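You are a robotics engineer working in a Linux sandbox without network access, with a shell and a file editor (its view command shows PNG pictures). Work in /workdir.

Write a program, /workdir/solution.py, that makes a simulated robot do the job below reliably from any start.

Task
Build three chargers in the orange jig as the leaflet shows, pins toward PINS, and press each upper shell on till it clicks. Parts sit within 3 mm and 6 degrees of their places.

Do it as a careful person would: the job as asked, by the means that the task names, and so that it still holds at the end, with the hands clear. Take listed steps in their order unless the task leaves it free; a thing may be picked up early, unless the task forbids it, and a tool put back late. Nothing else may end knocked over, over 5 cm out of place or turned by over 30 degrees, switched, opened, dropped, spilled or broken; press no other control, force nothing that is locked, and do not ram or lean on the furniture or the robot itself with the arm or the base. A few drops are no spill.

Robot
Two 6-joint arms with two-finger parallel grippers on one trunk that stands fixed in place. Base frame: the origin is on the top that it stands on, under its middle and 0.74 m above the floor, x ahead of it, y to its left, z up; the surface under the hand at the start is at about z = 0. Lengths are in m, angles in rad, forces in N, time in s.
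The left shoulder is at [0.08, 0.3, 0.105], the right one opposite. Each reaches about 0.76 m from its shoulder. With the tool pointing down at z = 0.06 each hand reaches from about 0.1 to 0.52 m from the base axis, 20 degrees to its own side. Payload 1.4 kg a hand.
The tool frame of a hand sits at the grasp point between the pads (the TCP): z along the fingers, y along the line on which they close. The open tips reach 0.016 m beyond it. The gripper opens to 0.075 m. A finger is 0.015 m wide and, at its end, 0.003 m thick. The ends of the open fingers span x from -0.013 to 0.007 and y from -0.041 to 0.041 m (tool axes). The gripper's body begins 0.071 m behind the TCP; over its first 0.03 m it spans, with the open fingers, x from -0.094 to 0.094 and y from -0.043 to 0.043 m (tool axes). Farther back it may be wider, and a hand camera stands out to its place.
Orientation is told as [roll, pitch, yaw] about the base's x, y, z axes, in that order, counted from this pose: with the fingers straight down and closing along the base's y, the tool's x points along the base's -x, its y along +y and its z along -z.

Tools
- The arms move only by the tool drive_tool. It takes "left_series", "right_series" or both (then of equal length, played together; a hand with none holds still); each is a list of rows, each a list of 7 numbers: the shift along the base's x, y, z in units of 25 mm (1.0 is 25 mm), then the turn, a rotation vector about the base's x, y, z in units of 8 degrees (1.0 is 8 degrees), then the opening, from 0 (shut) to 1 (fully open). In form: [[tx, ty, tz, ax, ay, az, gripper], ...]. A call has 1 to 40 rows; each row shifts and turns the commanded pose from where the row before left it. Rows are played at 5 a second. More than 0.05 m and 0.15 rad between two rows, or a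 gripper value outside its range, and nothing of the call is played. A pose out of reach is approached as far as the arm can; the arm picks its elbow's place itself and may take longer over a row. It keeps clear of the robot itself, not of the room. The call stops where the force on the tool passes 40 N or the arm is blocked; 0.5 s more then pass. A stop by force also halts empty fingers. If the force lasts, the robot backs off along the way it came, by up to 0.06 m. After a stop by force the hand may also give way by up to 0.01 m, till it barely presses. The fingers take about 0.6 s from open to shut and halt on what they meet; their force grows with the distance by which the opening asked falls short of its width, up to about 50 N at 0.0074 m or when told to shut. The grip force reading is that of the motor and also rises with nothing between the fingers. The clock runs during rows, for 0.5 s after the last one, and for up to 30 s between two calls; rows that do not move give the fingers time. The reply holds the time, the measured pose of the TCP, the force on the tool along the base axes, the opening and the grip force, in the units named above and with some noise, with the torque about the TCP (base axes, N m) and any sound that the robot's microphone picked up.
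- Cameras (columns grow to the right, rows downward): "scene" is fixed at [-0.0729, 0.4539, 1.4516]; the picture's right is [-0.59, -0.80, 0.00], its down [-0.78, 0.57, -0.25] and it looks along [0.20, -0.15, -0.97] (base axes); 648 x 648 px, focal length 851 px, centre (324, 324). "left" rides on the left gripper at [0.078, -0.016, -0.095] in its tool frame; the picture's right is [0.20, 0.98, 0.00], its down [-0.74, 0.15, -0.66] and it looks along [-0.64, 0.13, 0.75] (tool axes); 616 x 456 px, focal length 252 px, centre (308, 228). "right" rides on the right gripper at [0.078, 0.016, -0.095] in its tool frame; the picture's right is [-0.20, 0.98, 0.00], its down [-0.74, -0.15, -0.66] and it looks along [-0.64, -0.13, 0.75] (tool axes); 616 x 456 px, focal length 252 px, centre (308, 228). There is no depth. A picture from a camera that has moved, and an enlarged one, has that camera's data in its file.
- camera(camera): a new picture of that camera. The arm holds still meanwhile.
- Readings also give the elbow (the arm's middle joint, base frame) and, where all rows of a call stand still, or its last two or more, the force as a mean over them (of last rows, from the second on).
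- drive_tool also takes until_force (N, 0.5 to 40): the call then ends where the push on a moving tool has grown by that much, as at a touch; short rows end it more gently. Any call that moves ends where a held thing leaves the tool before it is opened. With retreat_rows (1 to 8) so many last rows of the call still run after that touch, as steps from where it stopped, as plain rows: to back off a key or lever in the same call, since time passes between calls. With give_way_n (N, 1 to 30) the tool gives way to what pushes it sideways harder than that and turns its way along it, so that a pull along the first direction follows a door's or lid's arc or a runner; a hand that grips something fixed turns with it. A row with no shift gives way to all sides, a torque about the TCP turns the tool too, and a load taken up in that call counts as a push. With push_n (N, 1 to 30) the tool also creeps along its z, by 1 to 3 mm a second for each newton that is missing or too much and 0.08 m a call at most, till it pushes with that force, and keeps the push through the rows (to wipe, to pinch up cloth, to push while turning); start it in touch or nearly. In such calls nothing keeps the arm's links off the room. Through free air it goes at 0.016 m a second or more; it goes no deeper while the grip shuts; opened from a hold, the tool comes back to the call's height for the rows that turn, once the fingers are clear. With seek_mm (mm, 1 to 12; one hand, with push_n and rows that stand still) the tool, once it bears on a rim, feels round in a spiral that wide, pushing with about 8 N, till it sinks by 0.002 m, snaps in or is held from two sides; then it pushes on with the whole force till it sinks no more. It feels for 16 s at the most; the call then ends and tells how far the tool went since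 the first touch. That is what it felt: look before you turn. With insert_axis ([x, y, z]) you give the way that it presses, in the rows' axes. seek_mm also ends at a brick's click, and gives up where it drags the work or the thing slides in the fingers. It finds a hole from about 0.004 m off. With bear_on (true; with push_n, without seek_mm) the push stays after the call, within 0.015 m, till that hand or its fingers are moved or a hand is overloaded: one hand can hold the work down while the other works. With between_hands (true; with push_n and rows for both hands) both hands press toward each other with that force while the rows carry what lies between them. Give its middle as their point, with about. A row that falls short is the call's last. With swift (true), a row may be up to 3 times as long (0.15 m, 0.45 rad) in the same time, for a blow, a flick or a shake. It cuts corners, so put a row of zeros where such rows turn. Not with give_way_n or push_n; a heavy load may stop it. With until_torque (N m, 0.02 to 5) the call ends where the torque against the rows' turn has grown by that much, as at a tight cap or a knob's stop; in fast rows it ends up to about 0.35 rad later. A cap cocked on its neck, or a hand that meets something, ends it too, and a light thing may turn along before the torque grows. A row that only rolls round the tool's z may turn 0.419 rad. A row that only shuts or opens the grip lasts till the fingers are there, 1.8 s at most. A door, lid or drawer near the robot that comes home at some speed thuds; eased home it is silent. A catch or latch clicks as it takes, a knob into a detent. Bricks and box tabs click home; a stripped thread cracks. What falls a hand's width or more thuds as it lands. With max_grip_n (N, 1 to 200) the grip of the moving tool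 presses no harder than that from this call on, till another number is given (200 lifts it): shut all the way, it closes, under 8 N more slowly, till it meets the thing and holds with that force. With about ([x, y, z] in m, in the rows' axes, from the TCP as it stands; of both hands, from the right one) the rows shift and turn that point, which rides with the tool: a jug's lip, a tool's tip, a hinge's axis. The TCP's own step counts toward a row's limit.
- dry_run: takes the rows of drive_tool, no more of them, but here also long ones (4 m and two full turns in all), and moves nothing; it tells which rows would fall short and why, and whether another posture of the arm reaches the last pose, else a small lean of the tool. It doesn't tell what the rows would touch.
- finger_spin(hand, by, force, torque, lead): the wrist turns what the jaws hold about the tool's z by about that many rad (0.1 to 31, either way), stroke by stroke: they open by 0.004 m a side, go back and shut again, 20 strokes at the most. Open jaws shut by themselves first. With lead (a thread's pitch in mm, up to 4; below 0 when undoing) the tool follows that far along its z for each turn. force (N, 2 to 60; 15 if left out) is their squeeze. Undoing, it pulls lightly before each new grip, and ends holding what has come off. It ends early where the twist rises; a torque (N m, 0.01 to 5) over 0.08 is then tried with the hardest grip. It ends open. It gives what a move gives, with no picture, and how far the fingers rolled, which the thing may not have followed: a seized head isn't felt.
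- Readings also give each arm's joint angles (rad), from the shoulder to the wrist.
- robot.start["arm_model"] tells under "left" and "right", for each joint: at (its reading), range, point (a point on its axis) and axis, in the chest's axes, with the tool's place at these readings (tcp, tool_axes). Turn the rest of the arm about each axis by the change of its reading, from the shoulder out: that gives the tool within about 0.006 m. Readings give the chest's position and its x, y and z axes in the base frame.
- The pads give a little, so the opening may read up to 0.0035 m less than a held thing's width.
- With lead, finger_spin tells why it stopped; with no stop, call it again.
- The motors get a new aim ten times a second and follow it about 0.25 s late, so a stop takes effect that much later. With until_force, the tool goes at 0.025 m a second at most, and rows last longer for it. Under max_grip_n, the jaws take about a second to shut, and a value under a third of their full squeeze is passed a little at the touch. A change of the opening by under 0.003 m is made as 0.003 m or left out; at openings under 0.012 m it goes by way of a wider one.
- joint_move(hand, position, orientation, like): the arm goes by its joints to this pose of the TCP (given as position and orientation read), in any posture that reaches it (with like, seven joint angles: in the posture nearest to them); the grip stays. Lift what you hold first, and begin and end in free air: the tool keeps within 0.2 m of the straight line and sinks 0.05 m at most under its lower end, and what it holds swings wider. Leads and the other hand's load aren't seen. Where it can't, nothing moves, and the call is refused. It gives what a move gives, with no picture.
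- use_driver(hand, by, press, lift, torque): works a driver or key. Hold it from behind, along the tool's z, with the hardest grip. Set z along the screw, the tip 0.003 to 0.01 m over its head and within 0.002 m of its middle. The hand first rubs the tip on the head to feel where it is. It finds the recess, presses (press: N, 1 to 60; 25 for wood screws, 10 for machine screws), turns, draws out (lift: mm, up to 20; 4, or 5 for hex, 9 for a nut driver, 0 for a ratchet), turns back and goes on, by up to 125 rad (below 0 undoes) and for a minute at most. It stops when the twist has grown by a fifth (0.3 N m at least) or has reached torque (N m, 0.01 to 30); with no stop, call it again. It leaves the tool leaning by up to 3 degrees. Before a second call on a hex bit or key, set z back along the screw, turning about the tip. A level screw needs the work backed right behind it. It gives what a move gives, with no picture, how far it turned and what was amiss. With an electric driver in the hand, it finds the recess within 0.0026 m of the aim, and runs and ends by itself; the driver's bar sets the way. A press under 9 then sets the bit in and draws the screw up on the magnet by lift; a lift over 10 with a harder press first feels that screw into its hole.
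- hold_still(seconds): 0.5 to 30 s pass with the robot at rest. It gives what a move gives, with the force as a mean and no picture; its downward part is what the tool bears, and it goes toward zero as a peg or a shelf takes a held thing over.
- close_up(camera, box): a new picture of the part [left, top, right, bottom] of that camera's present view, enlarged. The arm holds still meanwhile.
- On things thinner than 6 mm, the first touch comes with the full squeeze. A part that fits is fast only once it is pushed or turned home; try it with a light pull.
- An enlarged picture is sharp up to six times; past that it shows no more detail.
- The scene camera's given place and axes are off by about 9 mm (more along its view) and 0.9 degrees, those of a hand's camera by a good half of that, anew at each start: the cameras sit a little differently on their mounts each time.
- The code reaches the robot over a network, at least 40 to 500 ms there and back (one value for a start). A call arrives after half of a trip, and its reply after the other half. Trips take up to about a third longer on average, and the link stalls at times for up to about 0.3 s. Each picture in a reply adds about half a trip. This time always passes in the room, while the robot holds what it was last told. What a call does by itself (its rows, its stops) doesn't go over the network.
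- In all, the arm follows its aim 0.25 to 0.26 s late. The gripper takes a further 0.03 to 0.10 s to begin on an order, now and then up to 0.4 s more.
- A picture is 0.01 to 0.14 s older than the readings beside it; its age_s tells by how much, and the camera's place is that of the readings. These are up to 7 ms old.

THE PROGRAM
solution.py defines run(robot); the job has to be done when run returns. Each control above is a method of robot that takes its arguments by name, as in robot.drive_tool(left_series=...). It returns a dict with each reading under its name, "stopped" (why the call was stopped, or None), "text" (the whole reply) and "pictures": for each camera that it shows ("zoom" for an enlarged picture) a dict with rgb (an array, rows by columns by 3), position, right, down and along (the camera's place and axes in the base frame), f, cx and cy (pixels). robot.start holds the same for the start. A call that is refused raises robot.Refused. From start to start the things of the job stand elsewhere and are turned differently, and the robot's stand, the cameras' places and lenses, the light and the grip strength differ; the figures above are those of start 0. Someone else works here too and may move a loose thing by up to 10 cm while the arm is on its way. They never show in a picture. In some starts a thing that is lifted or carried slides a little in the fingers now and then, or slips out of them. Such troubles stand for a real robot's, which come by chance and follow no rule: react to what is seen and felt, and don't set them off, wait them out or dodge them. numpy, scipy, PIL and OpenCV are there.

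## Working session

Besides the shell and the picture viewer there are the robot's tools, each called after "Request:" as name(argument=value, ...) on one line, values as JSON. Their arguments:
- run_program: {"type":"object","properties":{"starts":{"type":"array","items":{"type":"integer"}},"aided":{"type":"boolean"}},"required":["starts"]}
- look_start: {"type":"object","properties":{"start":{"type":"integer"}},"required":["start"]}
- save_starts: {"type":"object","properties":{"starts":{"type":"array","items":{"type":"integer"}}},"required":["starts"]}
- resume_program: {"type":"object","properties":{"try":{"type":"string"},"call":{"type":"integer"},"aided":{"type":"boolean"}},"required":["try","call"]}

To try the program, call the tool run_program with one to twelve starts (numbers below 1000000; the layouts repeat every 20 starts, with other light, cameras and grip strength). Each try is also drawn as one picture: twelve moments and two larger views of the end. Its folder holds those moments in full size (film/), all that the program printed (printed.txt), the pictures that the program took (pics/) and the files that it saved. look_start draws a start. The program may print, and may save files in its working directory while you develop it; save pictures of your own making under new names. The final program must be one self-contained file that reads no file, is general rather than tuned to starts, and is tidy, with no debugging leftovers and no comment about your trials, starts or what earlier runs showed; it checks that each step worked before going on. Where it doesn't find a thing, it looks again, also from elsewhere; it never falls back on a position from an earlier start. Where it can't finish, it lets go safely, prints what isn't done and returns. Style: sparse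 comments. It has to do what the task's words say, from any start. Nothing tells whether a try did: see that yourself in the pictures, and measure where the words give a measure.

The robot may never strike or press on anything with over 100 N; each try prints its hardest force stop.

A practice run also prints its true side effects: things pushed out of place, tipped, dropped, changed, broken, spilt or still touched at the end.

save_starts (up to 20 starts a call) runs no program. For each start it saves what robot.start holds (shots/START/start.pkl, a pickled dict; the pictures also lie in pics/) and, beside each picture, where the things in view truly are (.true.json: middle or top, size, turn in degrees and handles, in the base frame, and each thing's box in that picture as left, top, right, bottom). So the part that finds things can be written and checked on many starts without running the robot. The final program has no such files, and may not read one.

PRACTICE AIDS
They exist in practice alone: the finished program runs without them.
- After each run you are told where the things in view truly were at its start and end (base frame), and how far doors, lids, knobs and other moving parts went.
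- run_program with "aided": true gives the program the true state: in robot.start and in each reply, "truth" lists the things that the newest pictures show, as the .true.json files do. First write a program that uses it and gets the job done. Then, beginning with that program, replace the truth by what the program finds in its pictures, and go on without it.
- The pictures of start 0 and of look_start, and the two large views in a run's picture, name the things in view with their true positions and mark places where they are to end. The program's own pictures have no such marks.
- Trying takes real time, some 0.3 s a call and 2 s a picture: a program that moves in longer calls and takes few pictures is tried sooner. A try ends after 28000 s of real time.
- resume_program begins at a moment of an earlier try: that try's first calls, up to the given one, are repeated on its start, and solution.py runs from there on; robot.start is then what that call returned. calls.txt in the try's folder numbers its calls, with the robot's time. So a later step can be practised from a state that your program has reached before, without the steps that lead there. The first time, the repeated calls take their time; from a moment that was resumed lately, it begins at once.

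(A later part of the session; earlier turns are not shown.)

```bash
cd /workdir; cat dbg.py; echo ------; cat tmp/bias.py; echo ------; cat x6.py
```

```text
# ---- development hooks
import pickle as _pk, time as _time, sys as _sys, traceback as _tb
np.set_printoptions(precision=2, suppress=True, linewidth=200)
_LOG = open("log.txt", "w"); _T0 = _time.time(); _REC = dict(calls=[], fits=[]); _N = [0]
def _log(*a): print(f"{_N[0]:4d} {_time.time()-_T0:6.0f}", *a, file=_LOG, flush=True)
_K = np.array([1, 1, 1, 1e3, 1e3, 1e3])
def _f(v): return " ".join(f"{x:.1f}" if i < 3 else f"{x:.0f}" for i, x in enumerate(np.asarray(v) * _K))
class _Robot:
    def __init__(s, r):
        s.r, s.start, s.Refused = r, r.start, r.Refused
        _REC["start"] = {k: v for k, v in r.start.items()}
    def __getattr__(s, name):
        def call(**kw):
            rep = getattr(s.r, name)(**kw); _N[0] += 1
            rec = dict(rep); rec["pictures"] = {k: {a: b for a, b in p.items() if a != "rgb"} for k, p in rep.get("pictures", {}).items()}
            _REC["calls"].append((name, kw, rec))
            for p in rep.get("pictures", {}).values(): p["n"] = _N[0]
            ex = [l for l in rep["text"].split("\n") if l and not l.startswith(("left_", "right_", "chest", "time_s")) and "joints allow" not in l]
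            if ex and name not in ("camera", "close_up", "dry_run"): _log("  TEXT", ex, rep["stopped"])
            return rep
        return call
def _wrap(cls, name, after=None, before=None):
    f = getattr(cls, name)
    def g(self, *a, **k):
        if before: before(self, *a, **k)
        r = f(self, *a, **k)
        if after: after(self, r, *a, **k)
        return r
    setattr(cls, name, g)
def _name(t): return t.kind.name if t.kind else "jig" if len(t.shape.solids) > 20 else "fingers"
_depth = [0]
def _vinit(s, r, raw, *a, **k): s.n = raw.get("n", 0)
_wrap(View, "__init__", _vinit)
def _rec(s, thing, fit, how):
    _REC["fits"].append(dict(n=s.n, name=_name(thing), at=fit.at, was=thing.at, share=fit.share, count=fit.count, camera=s.camera, how=how,
        things=[(_name(t), t.at) for t in s.things if t is not thing], width=2 * (s.things[0].shape.pts[:, 1].max() - 28) if s.things else 0))
    _log(f"    {how} #{s.n} {_name(thing)} {fit.share:.2f}/{fit.count} at {fit.at[:3,3]} d {_f(twist(inv(thing.at) @ fit.at))}")
def _b(s, *a, **k): _depth[0] += 1
def _a(s, r, thing, *a, **k):
    _depth[0] -= 1
    if s.f > 300 or r.share > 0.65 or not thing.kind: _rec(s, thing, r, "best")
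_wrap(View, "best_fit", _a, _b)
_wrap(View, "fit", lambda s, r, thing, *a, **k: _depth[0] or _rec(s, thing, r, "fit"))
_wrap(Station, "hand_for", lambda s, r, arm, bay, off: setattr(arm, "_seat", s.seat(arm.held.kind, bay)))
def _rf(s, r, q, joints=True, via=(), free=True):
    if s.held and hasattr(s, "_seat") and apart(s._seat, s.held.at) < 20:
        return _log(f"   {s.name[0]} move{len(via)} {''.join(str(int(j)) for j in np.ones(6)*joints)} OFF {_f(twist(inv(s._seat) @ s.held.at))} miss {_f(shift_between(s.read, s.chain.forward(q)[0]))} F {s.reply[s.name+'_force']}")
    _log(f"   {s.name[0]} move{len(via)} {''.join(str(int(j)) for j in np.ones(6)*joints)} at {s.tool()[:3,3].round(1)} miss {_f(shift_between(s.read, s.chain.forward(q)[0]))} | dq {((q-s.q)*1e3).round()} sag {(s.sag*1e3).round()} F {s.reply[s.name+'_force']} w {s.width:.1f}")
_wrap(Arm, "reach_for", _rf)
_wrap(Arm, "open", lambda s, r, o: _log(f"   {s.name[0]} open {o} -> {s.width:.1f} {s.reply[s.name+'_gripper_force']}"))
_wrap(Arm, "calibrate", lambda s, r: _log("mount", _f(twist(s.mount))))
for _m in ("pick", "insert", "set_down", "release", "stock", "stopover", "find_jig", "close", "recover", "hood", "confirm", "hunt"):
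    if hasattr(Station, _m):
        _wrap(Station, _m, before=lambda s, *a, _m=_m, **k: _log(_m.upper(), *[getattr(x, "name", None) or (_name(x) + str(x.at[:3, 3]) if isinstance(x, Thing) else x if isinstance(x, int) else "") for x in a]))
_wrap(Station, "sight_bay", lambda s, r, arm, bay, part: _log(f"  bay {bay} {part.kind.name} off {_f(twist(inv(s.seat(part.kind, bay)) @ part.at))}" + (f" grip {_f(twist(inv(hold(part.kind, 0, 0)  ) @ inv(arm.grip)))}" if arm.held else "")))
_wrap(Station, "seated", lambda s, r, arm, view, bay: _log(f"  SEATED {r} {_f(twist(inv(s.seat(arm.held.kind, bay)) @ arm.held.at))}"))
_wrap(View, "unlikeness", lambda s, r, thing, at: s.f > 300 and _log(f"      unlike #{s.n} {thing.kind.name} {r:.2f} yaw {yaw_of(at):.2f}"))
_wrap(Station, "confirm", lambda s, r, arm, bay, part: _log(f"  CONFIRMED {_f(twist(inv(s.seat(part.kind, bay)) @ part.at))}"))
_wrap(Station, "spot", lambda s, r, view, *a: _log("SPOT", [(p.kind.name[:3], *p.at[:3, 3].round().astype(int).tolist()) for p in s.loose]))
def _strays(s, thing, spread):
    _REC.setdefault("hunts", []).append(dict(n=s.n, name=_name(thing), was=thing.at, camera=s.camera, things=[(_name(t), t.at) for t in s.things], width=2 * (s.things[0].shape.pts[:, 1].max() - 28)))
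_wrap(View, "strays", before=_strays)
_wrap(Arm, "press", lambda s, r, f: _log("PRESSED", s.clicked, s.tool()[:3, 3]))
_run = run
_print = print
def print(*a, **k):
    if "file" not in k: _log("PRINT", *a)
    _print(*a, **k)
def run(robot):
    try: _run(_Robot(robot))
    except BaseException: _log(_tb.format_exc()); raise
    finally: _pk.dump(_REC, open("rec.pkl", "wb")); _print(f"real {_time.time()-_T0:.0f} s, cpu {_time.process_time():.0f} s")
------
import re,glob,sys,numpy as np,collections
from lib import STEPS
np.set_printoptions(precision=2,suppress=True,linewidth=200)
K={k.name.split()[0]:k for k in STEPS}
D=collections.defaultdict(list)
for run in sys.argv[1:]:
  for f in sorted(glob.glob(f'runs/{run}_*/log.txt')):
    kind=None; seq=[]; pre=None; last=None; k=0
    for l in open(f):
        m=re.search(r'PICK (\w+) (\w+)',l)
        if m: arm,kind=m[1],m[2]; k=0
        m=re.search(r'OFF (\S+) (\S+) (\S+) (\S+) (\S+) (\S+)',l)
        if m: seq.append(np.array(m.groups(),float))
        m=re.search(r'bay \d .* off (\S+) (\S+) (\S+) (\S+) (\S+) (\S+)',l)
        if m: pre,last,path,seq=last,np.array(m.groups(),float),seq,[]
        m=re.search(r'SEATED (\w+) (.*)',l)
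        if m and path:
            p=np.array(path); e=K[kind].entry
            i=np.argmin(np.abs(p[:,2]-e-0.5))
            D[kind].append((m[1]=='True',k,arm=='left',*pre[:2],*p[i,:2],*(np.array(m[2].split(),float)-p[-1])[:3])); k+=1
for kind,v in D.items():
    v=np.array(v,float); a=v[v[:,1]==0]
    print(kind,len(a),'ok',a[:,0].mean().round(2),'pre',a[:,3:5].mean(0),'entry',a[:,5:7].mean(0),a[:,5:7].std(0),'jump',a[:,7:].mean(0),a[:,7:].std(0))
    est=v[:,5]+v[:,7]
    for name,x in (('entry x',v[:,5]),('entry+jump x',est)):
        print('    ',name,' '.join(f"[{lo:+.1f}] {int(v[(x>=lo)&(x<lo+.5),0].sum())}/{((x>=lo)&(x<lo+.5)).sum()}" for lo in np.arange(-2,2.1,.5)))
------

import random as _rnd
_R = _rnd.Random(); _DROP = {}; _plan = {}
def _ins(s, arm, bay):
    k = arm.held.kind.name
    _plan.setdefault(k, _R.randrange(3))
    _plan[k] -= 1
    if _plan[k] == -1: _DROP["on"] = True
_wrap(Station, "insert", before=_ins)
_play = Arm.play
def _play2(s, path, opening=None, **o):
    if not _DROP.pop("on", False): return _play(s, path, opening, **o)
    path = np.clip(path, s.chain.low + 0.01, s.chain.high - 0.01)
    rows = s.rows(path); n = len(rows)
    k = _R.randrange(int(0.62 * n), n) if _R.random() < 0.75 else _R.randrange(4, n)
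    rows = [list(r) for r in (rows + [[0] * 7])[:k + 2]]
    for r in rows[k:]: r[6] = min(1, (s.held.kind.width + 30) / 75)
    s.opening = rows[-1][6] * 75
    for first in range(0, len(rows), 40): s.take(s.robot.drive_tool(**{s.name + "_series": rows[first:first + 40]}))
    s.aim = s.q + s.sag
    T = s.chain.forward(s.aim)[0]
    s.take(s.robot.joint_move(hand=s.name, position=(T[:3, 3] / 1000).tolist(), orientation=Rot.from_matrix((T @ inv(FINGERS_DOWN))[:3, :3]).as_euler("xyz").tolist(), like=np.insert(s.aim, 2, 0).tolist()))
    _log("DROPPED", s.held.kind.name, k, n, s.held.at[:3, 3])
    raise Trouble("test drop")
Arm.play = _play2
def _hunted(s, r, part): _log("HUNTED", part in s.loose, part.fallen, part.at[:3, 3], twist(part.at)[3:])
_wrap(Station, "hunt", _hunted)
_fill = Station.fill
def _fill2(s, kind):
    try: _fill(s, kind)
    except Trouble as t:
        _log("FAILED", t)
        for p in [p for p in s.loose if p.kind is kind and p.fallen]: s.loose.remove(p)
Station.fill = _fill2
_hunt = Station.hunt
def _hunt2(s, part):
    s._hunts = getattr(s, "_hunts", {}); n = s._hunts[part] = s._hunts.get(part, 0) + 1
    if n <= 4: _hunt(s, part)
    if part not in s.loose: s._gone = getattr(s, "_gone", []) + [part.kind]
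Station.hunt = _hunt2
Station.lacking = lambda s, kind: sum(p.kind is kind for p in s.parts()) + getattr(s, "_gone", []).count(kind) < 3
```

```bash
cd /workdir; ls runs | tail -30; for s in 64 70 66; do echo "== $s"; cat runs/027_start$s/printed.txt | head -30; done; wc -l runs/027_start64/log.txt
```

```text
024_start34
024_start36
024_start37
024_start39
025_start24
025_start3
026_start40
026_start41
026_start42
026_start43
026_start44
026_start49
026_start50
026_start51
026_start53
026_start55
026_start56
026_start58
027_start60
027_start61
027_start62
027_start63
027_start64
027_start65
027_start66
027_start67
027_start69
027_start70
027_start71
027_start72
== 64
the port block has tilted in the fingers; trying again
the port block isn't where it was; trying again
the heat shield isn't seated; trying again
charger 1: done
charger 2: done
charger 3: done
real 1873 s, cpu 53 s
== 70
the heat shield won't go into its seat; trying again
charger 1: done
charger 2: done
charger 3: done
real 1615 s, cpu 43 s
== 66
charger 1: done
charger 2: done
charger 3: done
real 1417 s, cpu 42 s
2058 runs/027_start64/log.txt
```

```bash
cd /workdir; sed -i '1s/.*/import re,glob,sys,numpy as np,collections; sys.path.insert(0,".")/' tmp/bias.py; python tmp/bias.py 023 024 027
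```

```text
lower 72 ok 1.0 pre [ 0.12 -0.05] entry [0.06 0.05] [0.61 0.54] jump [-0.1  -0.09  0.28] [0.31 0.37 0.26]
     entry x [-2.0] 0/0 [-1.5] 1/1 [-1.0] 9/9 [-0.5] 23/23 [+0.0] 22/22 [+0.5] 11/11 [+1.0] 4/4 [+1.5] 2/2 [+2.0] 0/0
     entry+jump x [-2.0] 0/0 [-1.5] 4/4 [-1.0] 13/13 [-0.5] 22/22 [+0.0] 18/18 [+0.5] 12/12 [+1.0] 1/1 [+1.5] 1/1 [+2.0] 1/1
board 72 ok 0.74 pre [ 0.01 -0.01] entry [ 0.17 -0.02] [0.79 0.57] jump [-0.27 -0.03  0.38] [0.75 0.47 0.77]
     entry x [-2.0] 0/0 [-1.5] 6/8 [-1.0] 11/12 [-0.5] 23/24 [+0.0] 21/24 [+0.5] 7/13 [+1.0] 3/12 [+1.5] 1/3 [+2.0] 0/2
     entry+jump x [-2.0] 3/4 [-1.5] 10/10 [-1.0] 21/22 [-0.5] 21/22 [+0.0] 10/11 [+0.5] 5/9 [+1.0] 2/6 [+1.5] 0/4 [+2.0] 0/5
pin 72 ok 0.97 pre [0.06 0.08] entry [-0.11 -0.15] [0.79 0.62] jump [0.43 0.02 0.07] [0.75 0.53 0.42]
     entry x [-2.0] 3/3 [-1.5] 5/5 [-1.0] 9/9 [-0.5] 24/24 [+0.0] 16/17 [+0.5] 11/11 [+1.0] 3/3 [+1.5] 1/1 [+2.0] 0/0
     entry+jump x [-2.0] 0/0 [-1.5] 2/2 [-1.0] 10/10 [-0.5] 13/13 [+0.0] 13/13 [+0.5] 14/14 [+1.0] 9/9 [+1.5] 3/3 [+2.0] 2/2
port 71 ok 0.77 pre [ 0.03 -0.09] entry [ 0.15 -0.1 ] [0.79 0.78] jump [-0.33 -0.22  0.34] [0.58 0.47 0.47]
     entry x [-2.0] 1/2 [-1.5] 3/4 [-1.0] 15/17 [-0.5] 16/19 [+0.0] 16/25 [+0.5] 10/21 [+1.0] 7/16 [+1.5] 2/5 [+2.0] 0/2
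     entry+jump x [-2.0] 5/5 [-1.5] 8/10 [-1.0] 18/20 [-0.5] 17/21 [+0.0] 10/20 [+0.5] 9/17 [+1.0] 1/11 [+1.5] 1/2 [+2.0] 0/1
heat 71 ok 0.86 pre [0.06 0.11] entry [-0.1  -0.01] [0.71 0.63] jump [ 0.   -0.03  0.4 ] [0.67 0.47 0.73]
     entry x [-2.0] 0/0 [-1.5] 6/7 [-1.0] 16/19 [-0.5] 16/19 [+0.0] 18/23 [+0.5] 8/11 [+1.0] 4/7 [+1.5] 2/3 [+2.0] 0/0
     entry+jump x [-2.0] 6/6 [-1.5] 6/7 [-1.0] 12/12 [-0.5] 14/15 [+0.0] 16/19 [+0.5] 12/18 [+1.0] 2/4 [+1.5] 2/5 [+2.0] 0/1
upper 69 ok 0.96 pre [0.09 0.01] entry [-0.06 -0.02] [0.98 0.64] jump [ 0.05 -0.06  0.33] [0.44 0.46 0.27]
     entry x [-2.0] 0/0 [-1.5] 7/8 [-1.0] 8/8 [-0.5] 18/19 [+0.0] 19/20 [+0.5] 9/9 [+1.0] 4/4 [+1.5] 1/1 [+2.0] 1/1
     entry+jump x [-2.0] 2/2 [-1.5] 7/7 [-1.0] 7/7 [-0.5] 18/19 [+0.0] 15/15 [+0.5] 12/13 [+1.0] 4/4 [+1.5] 0/1 [+2.0] 1/1
```

```bash
cd /workdir; n=$(grep -n "PRINT the port block has tilted" runs/027_start64/log.txt | cut -d: -f1); sed -n "$((n-45)),$((n+40))p" runs/027_start64/log.txt | cut -c1-170
```

```text
 397    674    l open 25 -> 25.0 0.1
 398    676    l move6 111111 at [259.1 -41.5  74.1] miss -1.6 1.1 -2.8 8 2 -3 | dq [ 3.  1.  9. -3.  3. -0.] sag [ -0. -11.   9. -11.   0.   6.] F [1.2, -3.0, -0.7] w 25
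 398    676 CONFIRM left 2 port block[258.77 -40.51  14.34]
 399    677     fit #399 jig 0.99/376 at [308.14  35.8   12.61] d 0.1 -0.2 0.6 -4 2 1
 399    677     fit #399 lower shell 0.90/172 at [305.82 -42.33  12.  ] d -0.1 -0.0 -0.0 0 -0 0
 399    677   bay 2 port block off -0.5 0.2 0.4 9 15 11
 399    677     fit #399 port block 0.85/39 at [259.39 -40.28  13.99] d 0.1 0.5 0.0 -0 -0 13
 399    677   CONFIRMED 0.1 0.5 0.0 -0 -0 13
 399    677 STOCK port block 
 399    678 PICK left port block[495.11 354.07   4.  ] 
 400    679    l open 34 -> 34.0 0.0
 401    684    l move35 111111 at [493.1 353.1  46.5] miss 0.9 1.4 5.7 -1 -9 -10 | dq [ -3.  -7. -12.  10.  -3. -13.] sag [ -1. -13.   5.  -8.  -1.   1.] F [1.8, 0.2, -0.
 402    685     best #402 port block 1.00/46 at [498.26 353.93   4.91] d 3.1 0.8 0.9 6 7 -8
 402    686     fit #402 port block 1.00/46 at [498.25 353.97   4.89] d 3.0 0.8 0.9 13 -13 3135
 402    686       unlike #402 port block 0.12 yaw -0.30
 402    686       unlike #402 port block 0.17 yaw 2.84
 402    686       unlike #402 port block 0.12 yaw -0.30
 403    687    l move1 111111 at [499.  352.4  57.7] miss -2.1 1.9 -6.0 -1 15 2 | dq [-4. 10.  8. -3.  0. -3.] sag [ -3. -10.   8.  -9.  -1.   0.] F [-8.8, -0.9, -2.3] w 
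 404    688     best #404 port block 1.00/43 at [498.43 352.21   3.83] d 1.0 -1.5 -0.2 7 9 -6
 404    688     fit #404 port block 1.00/43 at [498.44 352.26   3.76] d 1.0 -1.5 -0.2 18 -14 3137
 404    688       unlike #404 port block 0.09 yaw -0.30
 404    688       unlike #404 port block 0.12 yaw 2.84
 404    688       unlike #404 port block 0.09 yaw -0.30
 405    690    l move1 111111 at [499.4 352.6  54.2] miss -1.8 -0.1 -2.4 -3 9 -1 | dq [-1.  3.  6.  1. -2. -2.] sag [-3. -9. 10. -8. -1. -1.] F [-4.3, 0.6, -0.3] w 34.0
 406    690     best #406 port block 1.00/44 at [498.67 352.2    3.62] d 0.2 0.0 -0.4 7 10 1
 406    690     fit #406 port block 1.00/45 at [498.68 352.25   3.55] d 0.2 0.1 -0.4 -19 15 -3140
 406    690       unlike #406 port block 0.11 yaw -0.30
 406    690       unlike #406 port block 0.13 yaw 2.84
 406    690       unlike #406 port block 0.11 yaw -0.30
 407    692    l move6 111111 at [499.4 354.7  33. ] miss -1.5 -2.3 -3.2 -4 10 -3 | dq [ 4.  5.  5.  1. -2.  1.] sag [-2. -7. 12. -8. -2. -0.] F [2.9, 0.2, 0.9] w 34.0
 408    693    l move0 101100 at [499.  352.8  32.9] miss -1.4 -0.2 -2.8 -1 5 -1 | dq [ 0.  0. 11. -6.  0. -0.] sag [ -2.  -7.  16. -10.  -2.  -0.] F [-0.3, 0.6, 0.2] w 3
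 409    694    l move0 001100 at [497.1 353.5  28.7] miss 0.6 -0.9 1.4 0 1 -2 | dq [  2.   2. -10.   8.   1.   0.] sag [-2. -7. 12. -7. -2. -0.] F [9.0, 0.1, 0.8] w 34.0
 410    695    l move0 001110 at [496.9 352.5  28.7] miss 0.7 0.1 1.3 1 -4 0 | dq [ 0. -2. -3.  0.  1.  0.] sag [-2. -7. 11. -7. -2. -0.] F [-2.7, -0.4, -2.2] w 34.0
 411    696    l move0 001000 at [499.9 353.2  31.7] miss -1.7 -0.6 -2.1 -2 8 -0 | dq [ 1.  2.  5.  1. -0.  0.] sag [-2. -7. 13. -7. -2. -0.] F [-3.1, -0.9, -1.3] w 34.0
 412    697    l move0 001001 at [496.4 352.9  27.9] miss 1.5 0.0 2.3 0 -8 1 | dq [ 0. -3. -5.  0. -0.  1.] sag [-2. -7. 11. -7. -2.  0.] F [3.2, 0.5, -0.3] w 34.0
 413    698    l open 0 -> 17.2 28.2
 414    699     fit #414 port block 0.27/44 at [498.75 352.68   3.93] d -0.2 -0.3 -0.1 -3 -17 1
 414    699     best #414 port block 1.00/14 at [499.9  353.29   1.47] d 0.7 0.6 -2.5 -1 519 -3
 414    699 INSERT left 0
 415    708    l move34 111111 OFF -0.4 1.2 20.9 1 9 2 miss 0.1 -1.2 1.0 -2 -8 -2 F [1.1, 0.2, 1.5]
 416    710     fit #416 jig 0.91/239 at [308.84  35.79  12.57] d 0.8 -0.2 0.6 4 -1 5
 416    710     fit #416 port block 0.40/37 at [264.   116.98  33.77] d 0.5 0.2 -0.3 1 3 -1
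 416    710     best #416 port block 0.63/26 at [258.08 117.06  42.59] d -5.5 -0.0 8.4 1 154 -1
 416    710     fit #416 lower shell 0.80/130 at [311.11 113.58  12.  ] d 0.3 0.0 0.0 0 0 -2
 416    710   bay 0 port block off -6.5 1.5 28.6 -1 163 -1 grip 11.2 -0.7 13.1 -0 -679 -4
 416    710 PRINT the port block has tilted in the fingers; trying again
 416    710 RECOVER left
 416    710 SET_DOWN left 
 417    719    l move33 111111 at [496.5 350.5  49.1] miss 1.3 2.1 0.4 5 -7 -4 | dq [-2. -2.  1. -7.  4. -6.] sag [ -0.  -8.  12. -11.   2.  -1.] F [-1.1, -1.3, -0.1] w 1
 418    720     fit #418 port block 0.86/14 at [497.29 351.34  30.76] d -0.2 0.0 -0.6 0 -1 -0
 419    724    l move11 111111 at [498.  352.2  27.2] miss -0.2 0.4 -4.6 -4 6 -4 | dq [-2.  9.  3. -6. -4. -6.] sag [ -0.  -8.  12. -11.   2.  -1.] F [2.8, 0.5, 4.5] w 17
 419    724 RELEASE left
 420    726    l open 25 -> 25.2 0.1
 421    727    l move6 111111 at [499.  350.   53.4] miss -1.4 1.1 -1.6 -1 2 7 | dq [-3. -2. 10. -5. -1.  4.] sag [ -0.  -8.  12. -11.   2.  -1.] F [-1.3, -0.6, -2.3] w 2
 421    727 STOCK port block 
 421    727 PICK left port block[499.17 352.57   4.  ] 
 422    728    l open 34 -> 34.2 0.1
 423    730    l move7 111111 at [497.8 351.7  50.1] miss 0.3 1.2 1.9 -1 -0 -0 | dq [ -3.   2. -11.   9.  -1.  -3.] sag [-1. -8.  8. -7.  2. -2.] F [3.4, 0.6, 1.1] w 34.2
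 424    731     best #424 port block 1.00/45 at [500.24 351.6    4.53] d 1.3 -0.6 0.5 9 7 4
 424    731     fit #424 port block 1.00/45 at [500.25 351.66   4.5 ] d 1.3 -0.5 0.5 -13 20 -3135
 424    731       unlike #424 port block 0.12 yaw -0.30
 424    731       unlike #424 port block 0.15 yaw 2.85
 424    731       unlike #424 port block 0.12 yaw -0.30
 425    732    l move5 111111 at [500.7 352.3  32.1] miss -1.5 -0.4 -2.3 -5 10 3 | dq [-1.  6. -1.  5. -3.  3.] sag [-2. -5.  7. -6.  0. -1.] F [1.0, -0.3, 1.4] w 34.2
 426    733    l move0 001001 at [500.1 351.4  32.4] miss -1.7 0.5 -2.1 -2 6 2 | dq [-2.  1.  8. -2. -1.  0.] sag [-2. -5. 10. -6.  0. -1.] F [-0.8, -0.2, -0.1] w 34.2
 427    734    l move0 001110 at [499.7 351.7  30.2] miss -0.7 0.1 -0.2 -1 2 0 | dq [-1. -1.  3. -0. -1. -0.] sag [-2. -5. 11. -6.  0. -1.] F [1.5, -0.4, 0.5] w 34.2
 428    736    l open 0 -> 17.2 28.9
 429    737     fit #429 port block 0.89/41 at [499.77 351.41   4.29] d -0.3 -0.5 0.1 9 11 -0
 429    737 INSERT left 0
 430    746    l move31 111111 OFF 0.4 1.1 20.2 6 6 -4 miss -0.6 -0.9 2.0 -7 -6 4 F [0.9, 1.1, -0.6]
 431    747     fit #431 jig 0.93/285 at [307.05  36.43  10.54] d -1.0 0.4 -1.5 5 2 -3
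 431    747     fit #431 port block 0.94/55 at [266.34 116.25  34.45] d 0.6 0.4 -0.9 10 2 -0
 431    747     fit #431 lower shell 0.87/175 at [311.24 113.65  12.01] d 0.1 0.1 0.0 0 -1 1
 431    747   bay 0 port block off 1.0 0.6 21.3 1 4 -2 grip -0.5 0.7 -0.3 9 -14 -0
 432    749    l move3 111111 OFF 0.3 0.6 9.4 4 2 -5 miss -0.4 -0.5 1.6 -5 -2 5 F [0.7, 0.6, 0.9]
 433    751    l move0 110000 OFF 0.7 0.3 11.4 -1 -4 -7 miss -0.5 -0.5 -0.9 2 3 -0 F [3.0, -0.7, -1.0]
 434    752    l move0 100000 OFF 0.4 0.5 11.2 -1 -2 -8 miss -0.2 -0.7 0.2 -0 -2 -1 F [1.0, 0.3, -0.2]
 435    753     fit #435 jig 0.92/288 at [307.45  36.11  12.  ] d -0.6 0.1 -0.0 -0 -1 -3
 435    753     fit #435 port block 0.85/54 at [265.16 115.71  25.07] d -0.0 0.0 0.1 6 -2 2
 435    753     fit #435 lower shell 0.75/141 at [311.34 113.63  12.  ] d 0.1 -0.0 -0.0 0 0 2
 435    753   bay 0 port block off 0.4 0.5 11.0 -0 -1 -8 grip -0.5 0.7 -0.3 9 -14 -0
 436    755    l move0 010001 OFF -0.1 1.4 9.1 7 8 10 miss -0.2 -1.2 -0.4 -1 -1 1 F [-0.9, 0.8, 0.4]
 437    756    l move0 110101 OFF -0.7 0.2 7.0 8 10 -0 miss 0.8 -0.2 -1.3 2 1 -4 F [-1.1, 0.7, 0.7]
 438    757    l move0 010101 OFF -0.5 -0.0 5.3 7 14 -3 miss 0.6 -0.2 -2.2 4 1 -4 F [-0.9, 1.1, 2.2]
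 439    759    l move0 001101 OFF -1.6 0.5 1.6 5 13 -7 miss 1.3 -0.4 -1.4 -3 -6 -2 F [1.6, -0.8, 1.5]
 440    760    l move0 010110 OFF -1.3 0.7 1.2 8 15 -7 miss 1.4 -0.9 -3.6 2 -1 0 F [-2.9, 2.3, 2.8]
```

```bash
cd /workdir; cat tmp/multi.py | head -30; python tmp/multi.py 027_start64:414 027_start64:416 027_start64:418 027_start64:429
```

```text
import sys; sys.path.insert(0,'.')
from ov import *
outs=[]
for a in sys.argv[1:]:
    d,n=a.split(":"); r=Run(d); img=r.raw(int(n))["rgb"]; img=cv2.resize(img,(616,456)); cv2.putText(img,a,(5,18),0,0.6,(255,255,0),2); outs.append(img)
outs+=[outs[0]*0]*(len(outs)%2)
Image.fromarray(np.vstack([np.hstack(outs[i:i+2]) for i in range(0,len(outs),2)])).save("tmp/ov.png")
```

View /workdir/tmp/ov.png

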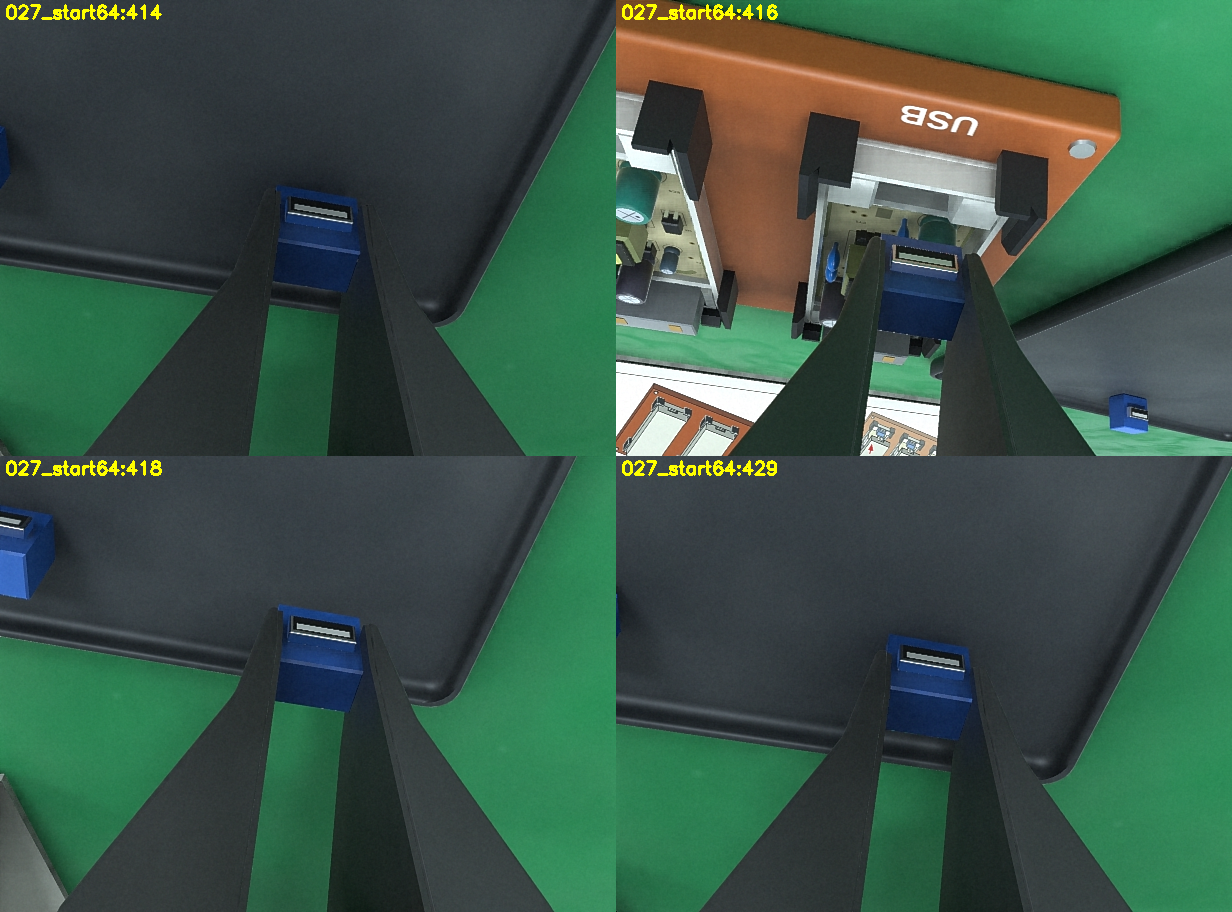

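```bash
cd /workdir; cat ov.py; ls runs/027_start64 runs/027_start64/pics | head -20
```

```text
"""python ov.py run n [n...] : overlay of the fits of picture n -> tmp/ov.png"""
import sys, pickle, glob, json
from lib import *
from PIL import Image
np.set_printoptions(precision=2, suppress=True, linewidth=200)
KINDS = {k.name: k for k in STEPS}
JIG = jig_shape()
class Run:
    def __init__(s, d):
        s.d = d if d.startswith("runs") else "runs/" + d
        s.rec = pickle.load(open(s.d + "/rec.pkl", "rb"))
    def raw(s, n):
        name, kw, rep = s.rec["calls"][n - 1]
        (key, p), = rep["pictures"].items()
        k = sum(1 for c in s.rec["calls"][:n - 1] if c[2]["pictures"])
        f = sorted((g for g in glob.glob(f"{s.d}/pics/*.png") if "/000_" not in g), key=lambda g: int(g.split("/")[-1].split("_")[0]))[k]
        return dict(p, rgb=np.array(Image.open(f).convert("RGB")))
    def thing(s, name, at, width):
        if name == "jig": return Thing(JIG, at)
        if name == "fingers": return Thing(finger_shape(width), at)
        return Thing(KINDS[name].shape, at, KINDS[name])
    def fits(s, n): return [f for f in s.rec["fits"] if f["n"] == n]
    def setup(s, f):
        t = s.thing(f["name"], f["was"], f["width"])
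        v = View(s.raw(f["n"]), f["camera"], [s.thing(a, b, f["width"]) for a, b in f["things"]] + [t])
        return v, t
def draw(img, v, t, at, k):
    pts, normal, step, edge = v.edges(t, at)
    if not len(pts): return
    uv = v.project(put(at, pts)); off, q = v.hits(uv, normal, step, 3)
    for p, n, o, qq in zip(uv, normal, off, q):
        good = ((qq > 0) & (np.abs(o) < 1.2)).any()
        c = (0, 255, 0) if good else (255, 0, 255) if qq[0] > 0 else (255, 0, 0)
        a = (p + 0.5) * k - 0.5; tng = np.array([-n[1], n[0]]) * 2
        cv2.line(img, tuple(np.rint((a - tng) * 16).astype(int)), tuple(np.rint((a + tng) * 16).astype(int)), c, 1, cv2.LINE_AA, 4)
if __name__ == "__main__":
    r = Run(sys.argv[1]); outs = []
    ns = [a for a in sys.argv[2:] if not a.startswith("-")]
    k = 2 if len(ns) == 1 else 1.25 if len(ns) <= 4 else 0.8
    for n in map(int, ns):
        img = cv2.resize(r.raw(n)["rgb"], None, fx=k, fy=k, interpolation=cv2.INTER_CUBIC)
        if "-r" not in sys.argv:
            for f in r.fits(n):
                v, t = r.setup(f); draw(img, v, t, f["at"], k)
        cv2.putText(img, str(n), (5, 18), 0, 0.6, (255, 255, 0), 2); outs.append(img)
    cols = 1 if len(outs) == 1 else 2 if len(outs) <= 4 else 3
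    h, w = max(o.shape[0] for o in outs), max(o.shape[1] for o in outs)
    M = np.zeros((h * -(-len(outs) // cols), w * cols, 3), np.uint8)
    for i, o in enumerate(outs): M[i // cols * h:i // cols * h + o.shape[0], i % cols * w:i % cols * w + o.shape[1]] = o
    Image.fromarray(M).save("tmp/ov.png")
runs/027_start64:
calls.txt
film
film.png
log.txt
pics
printed.txt
rec.pkl
solution.py

runs/027_start64/pics:
000_left.json
000_left.png
000_right.json
000_right.png
000_scene.json
000_scene.png
002_zoom.json
002_zoom.png
004_zoom.json
```

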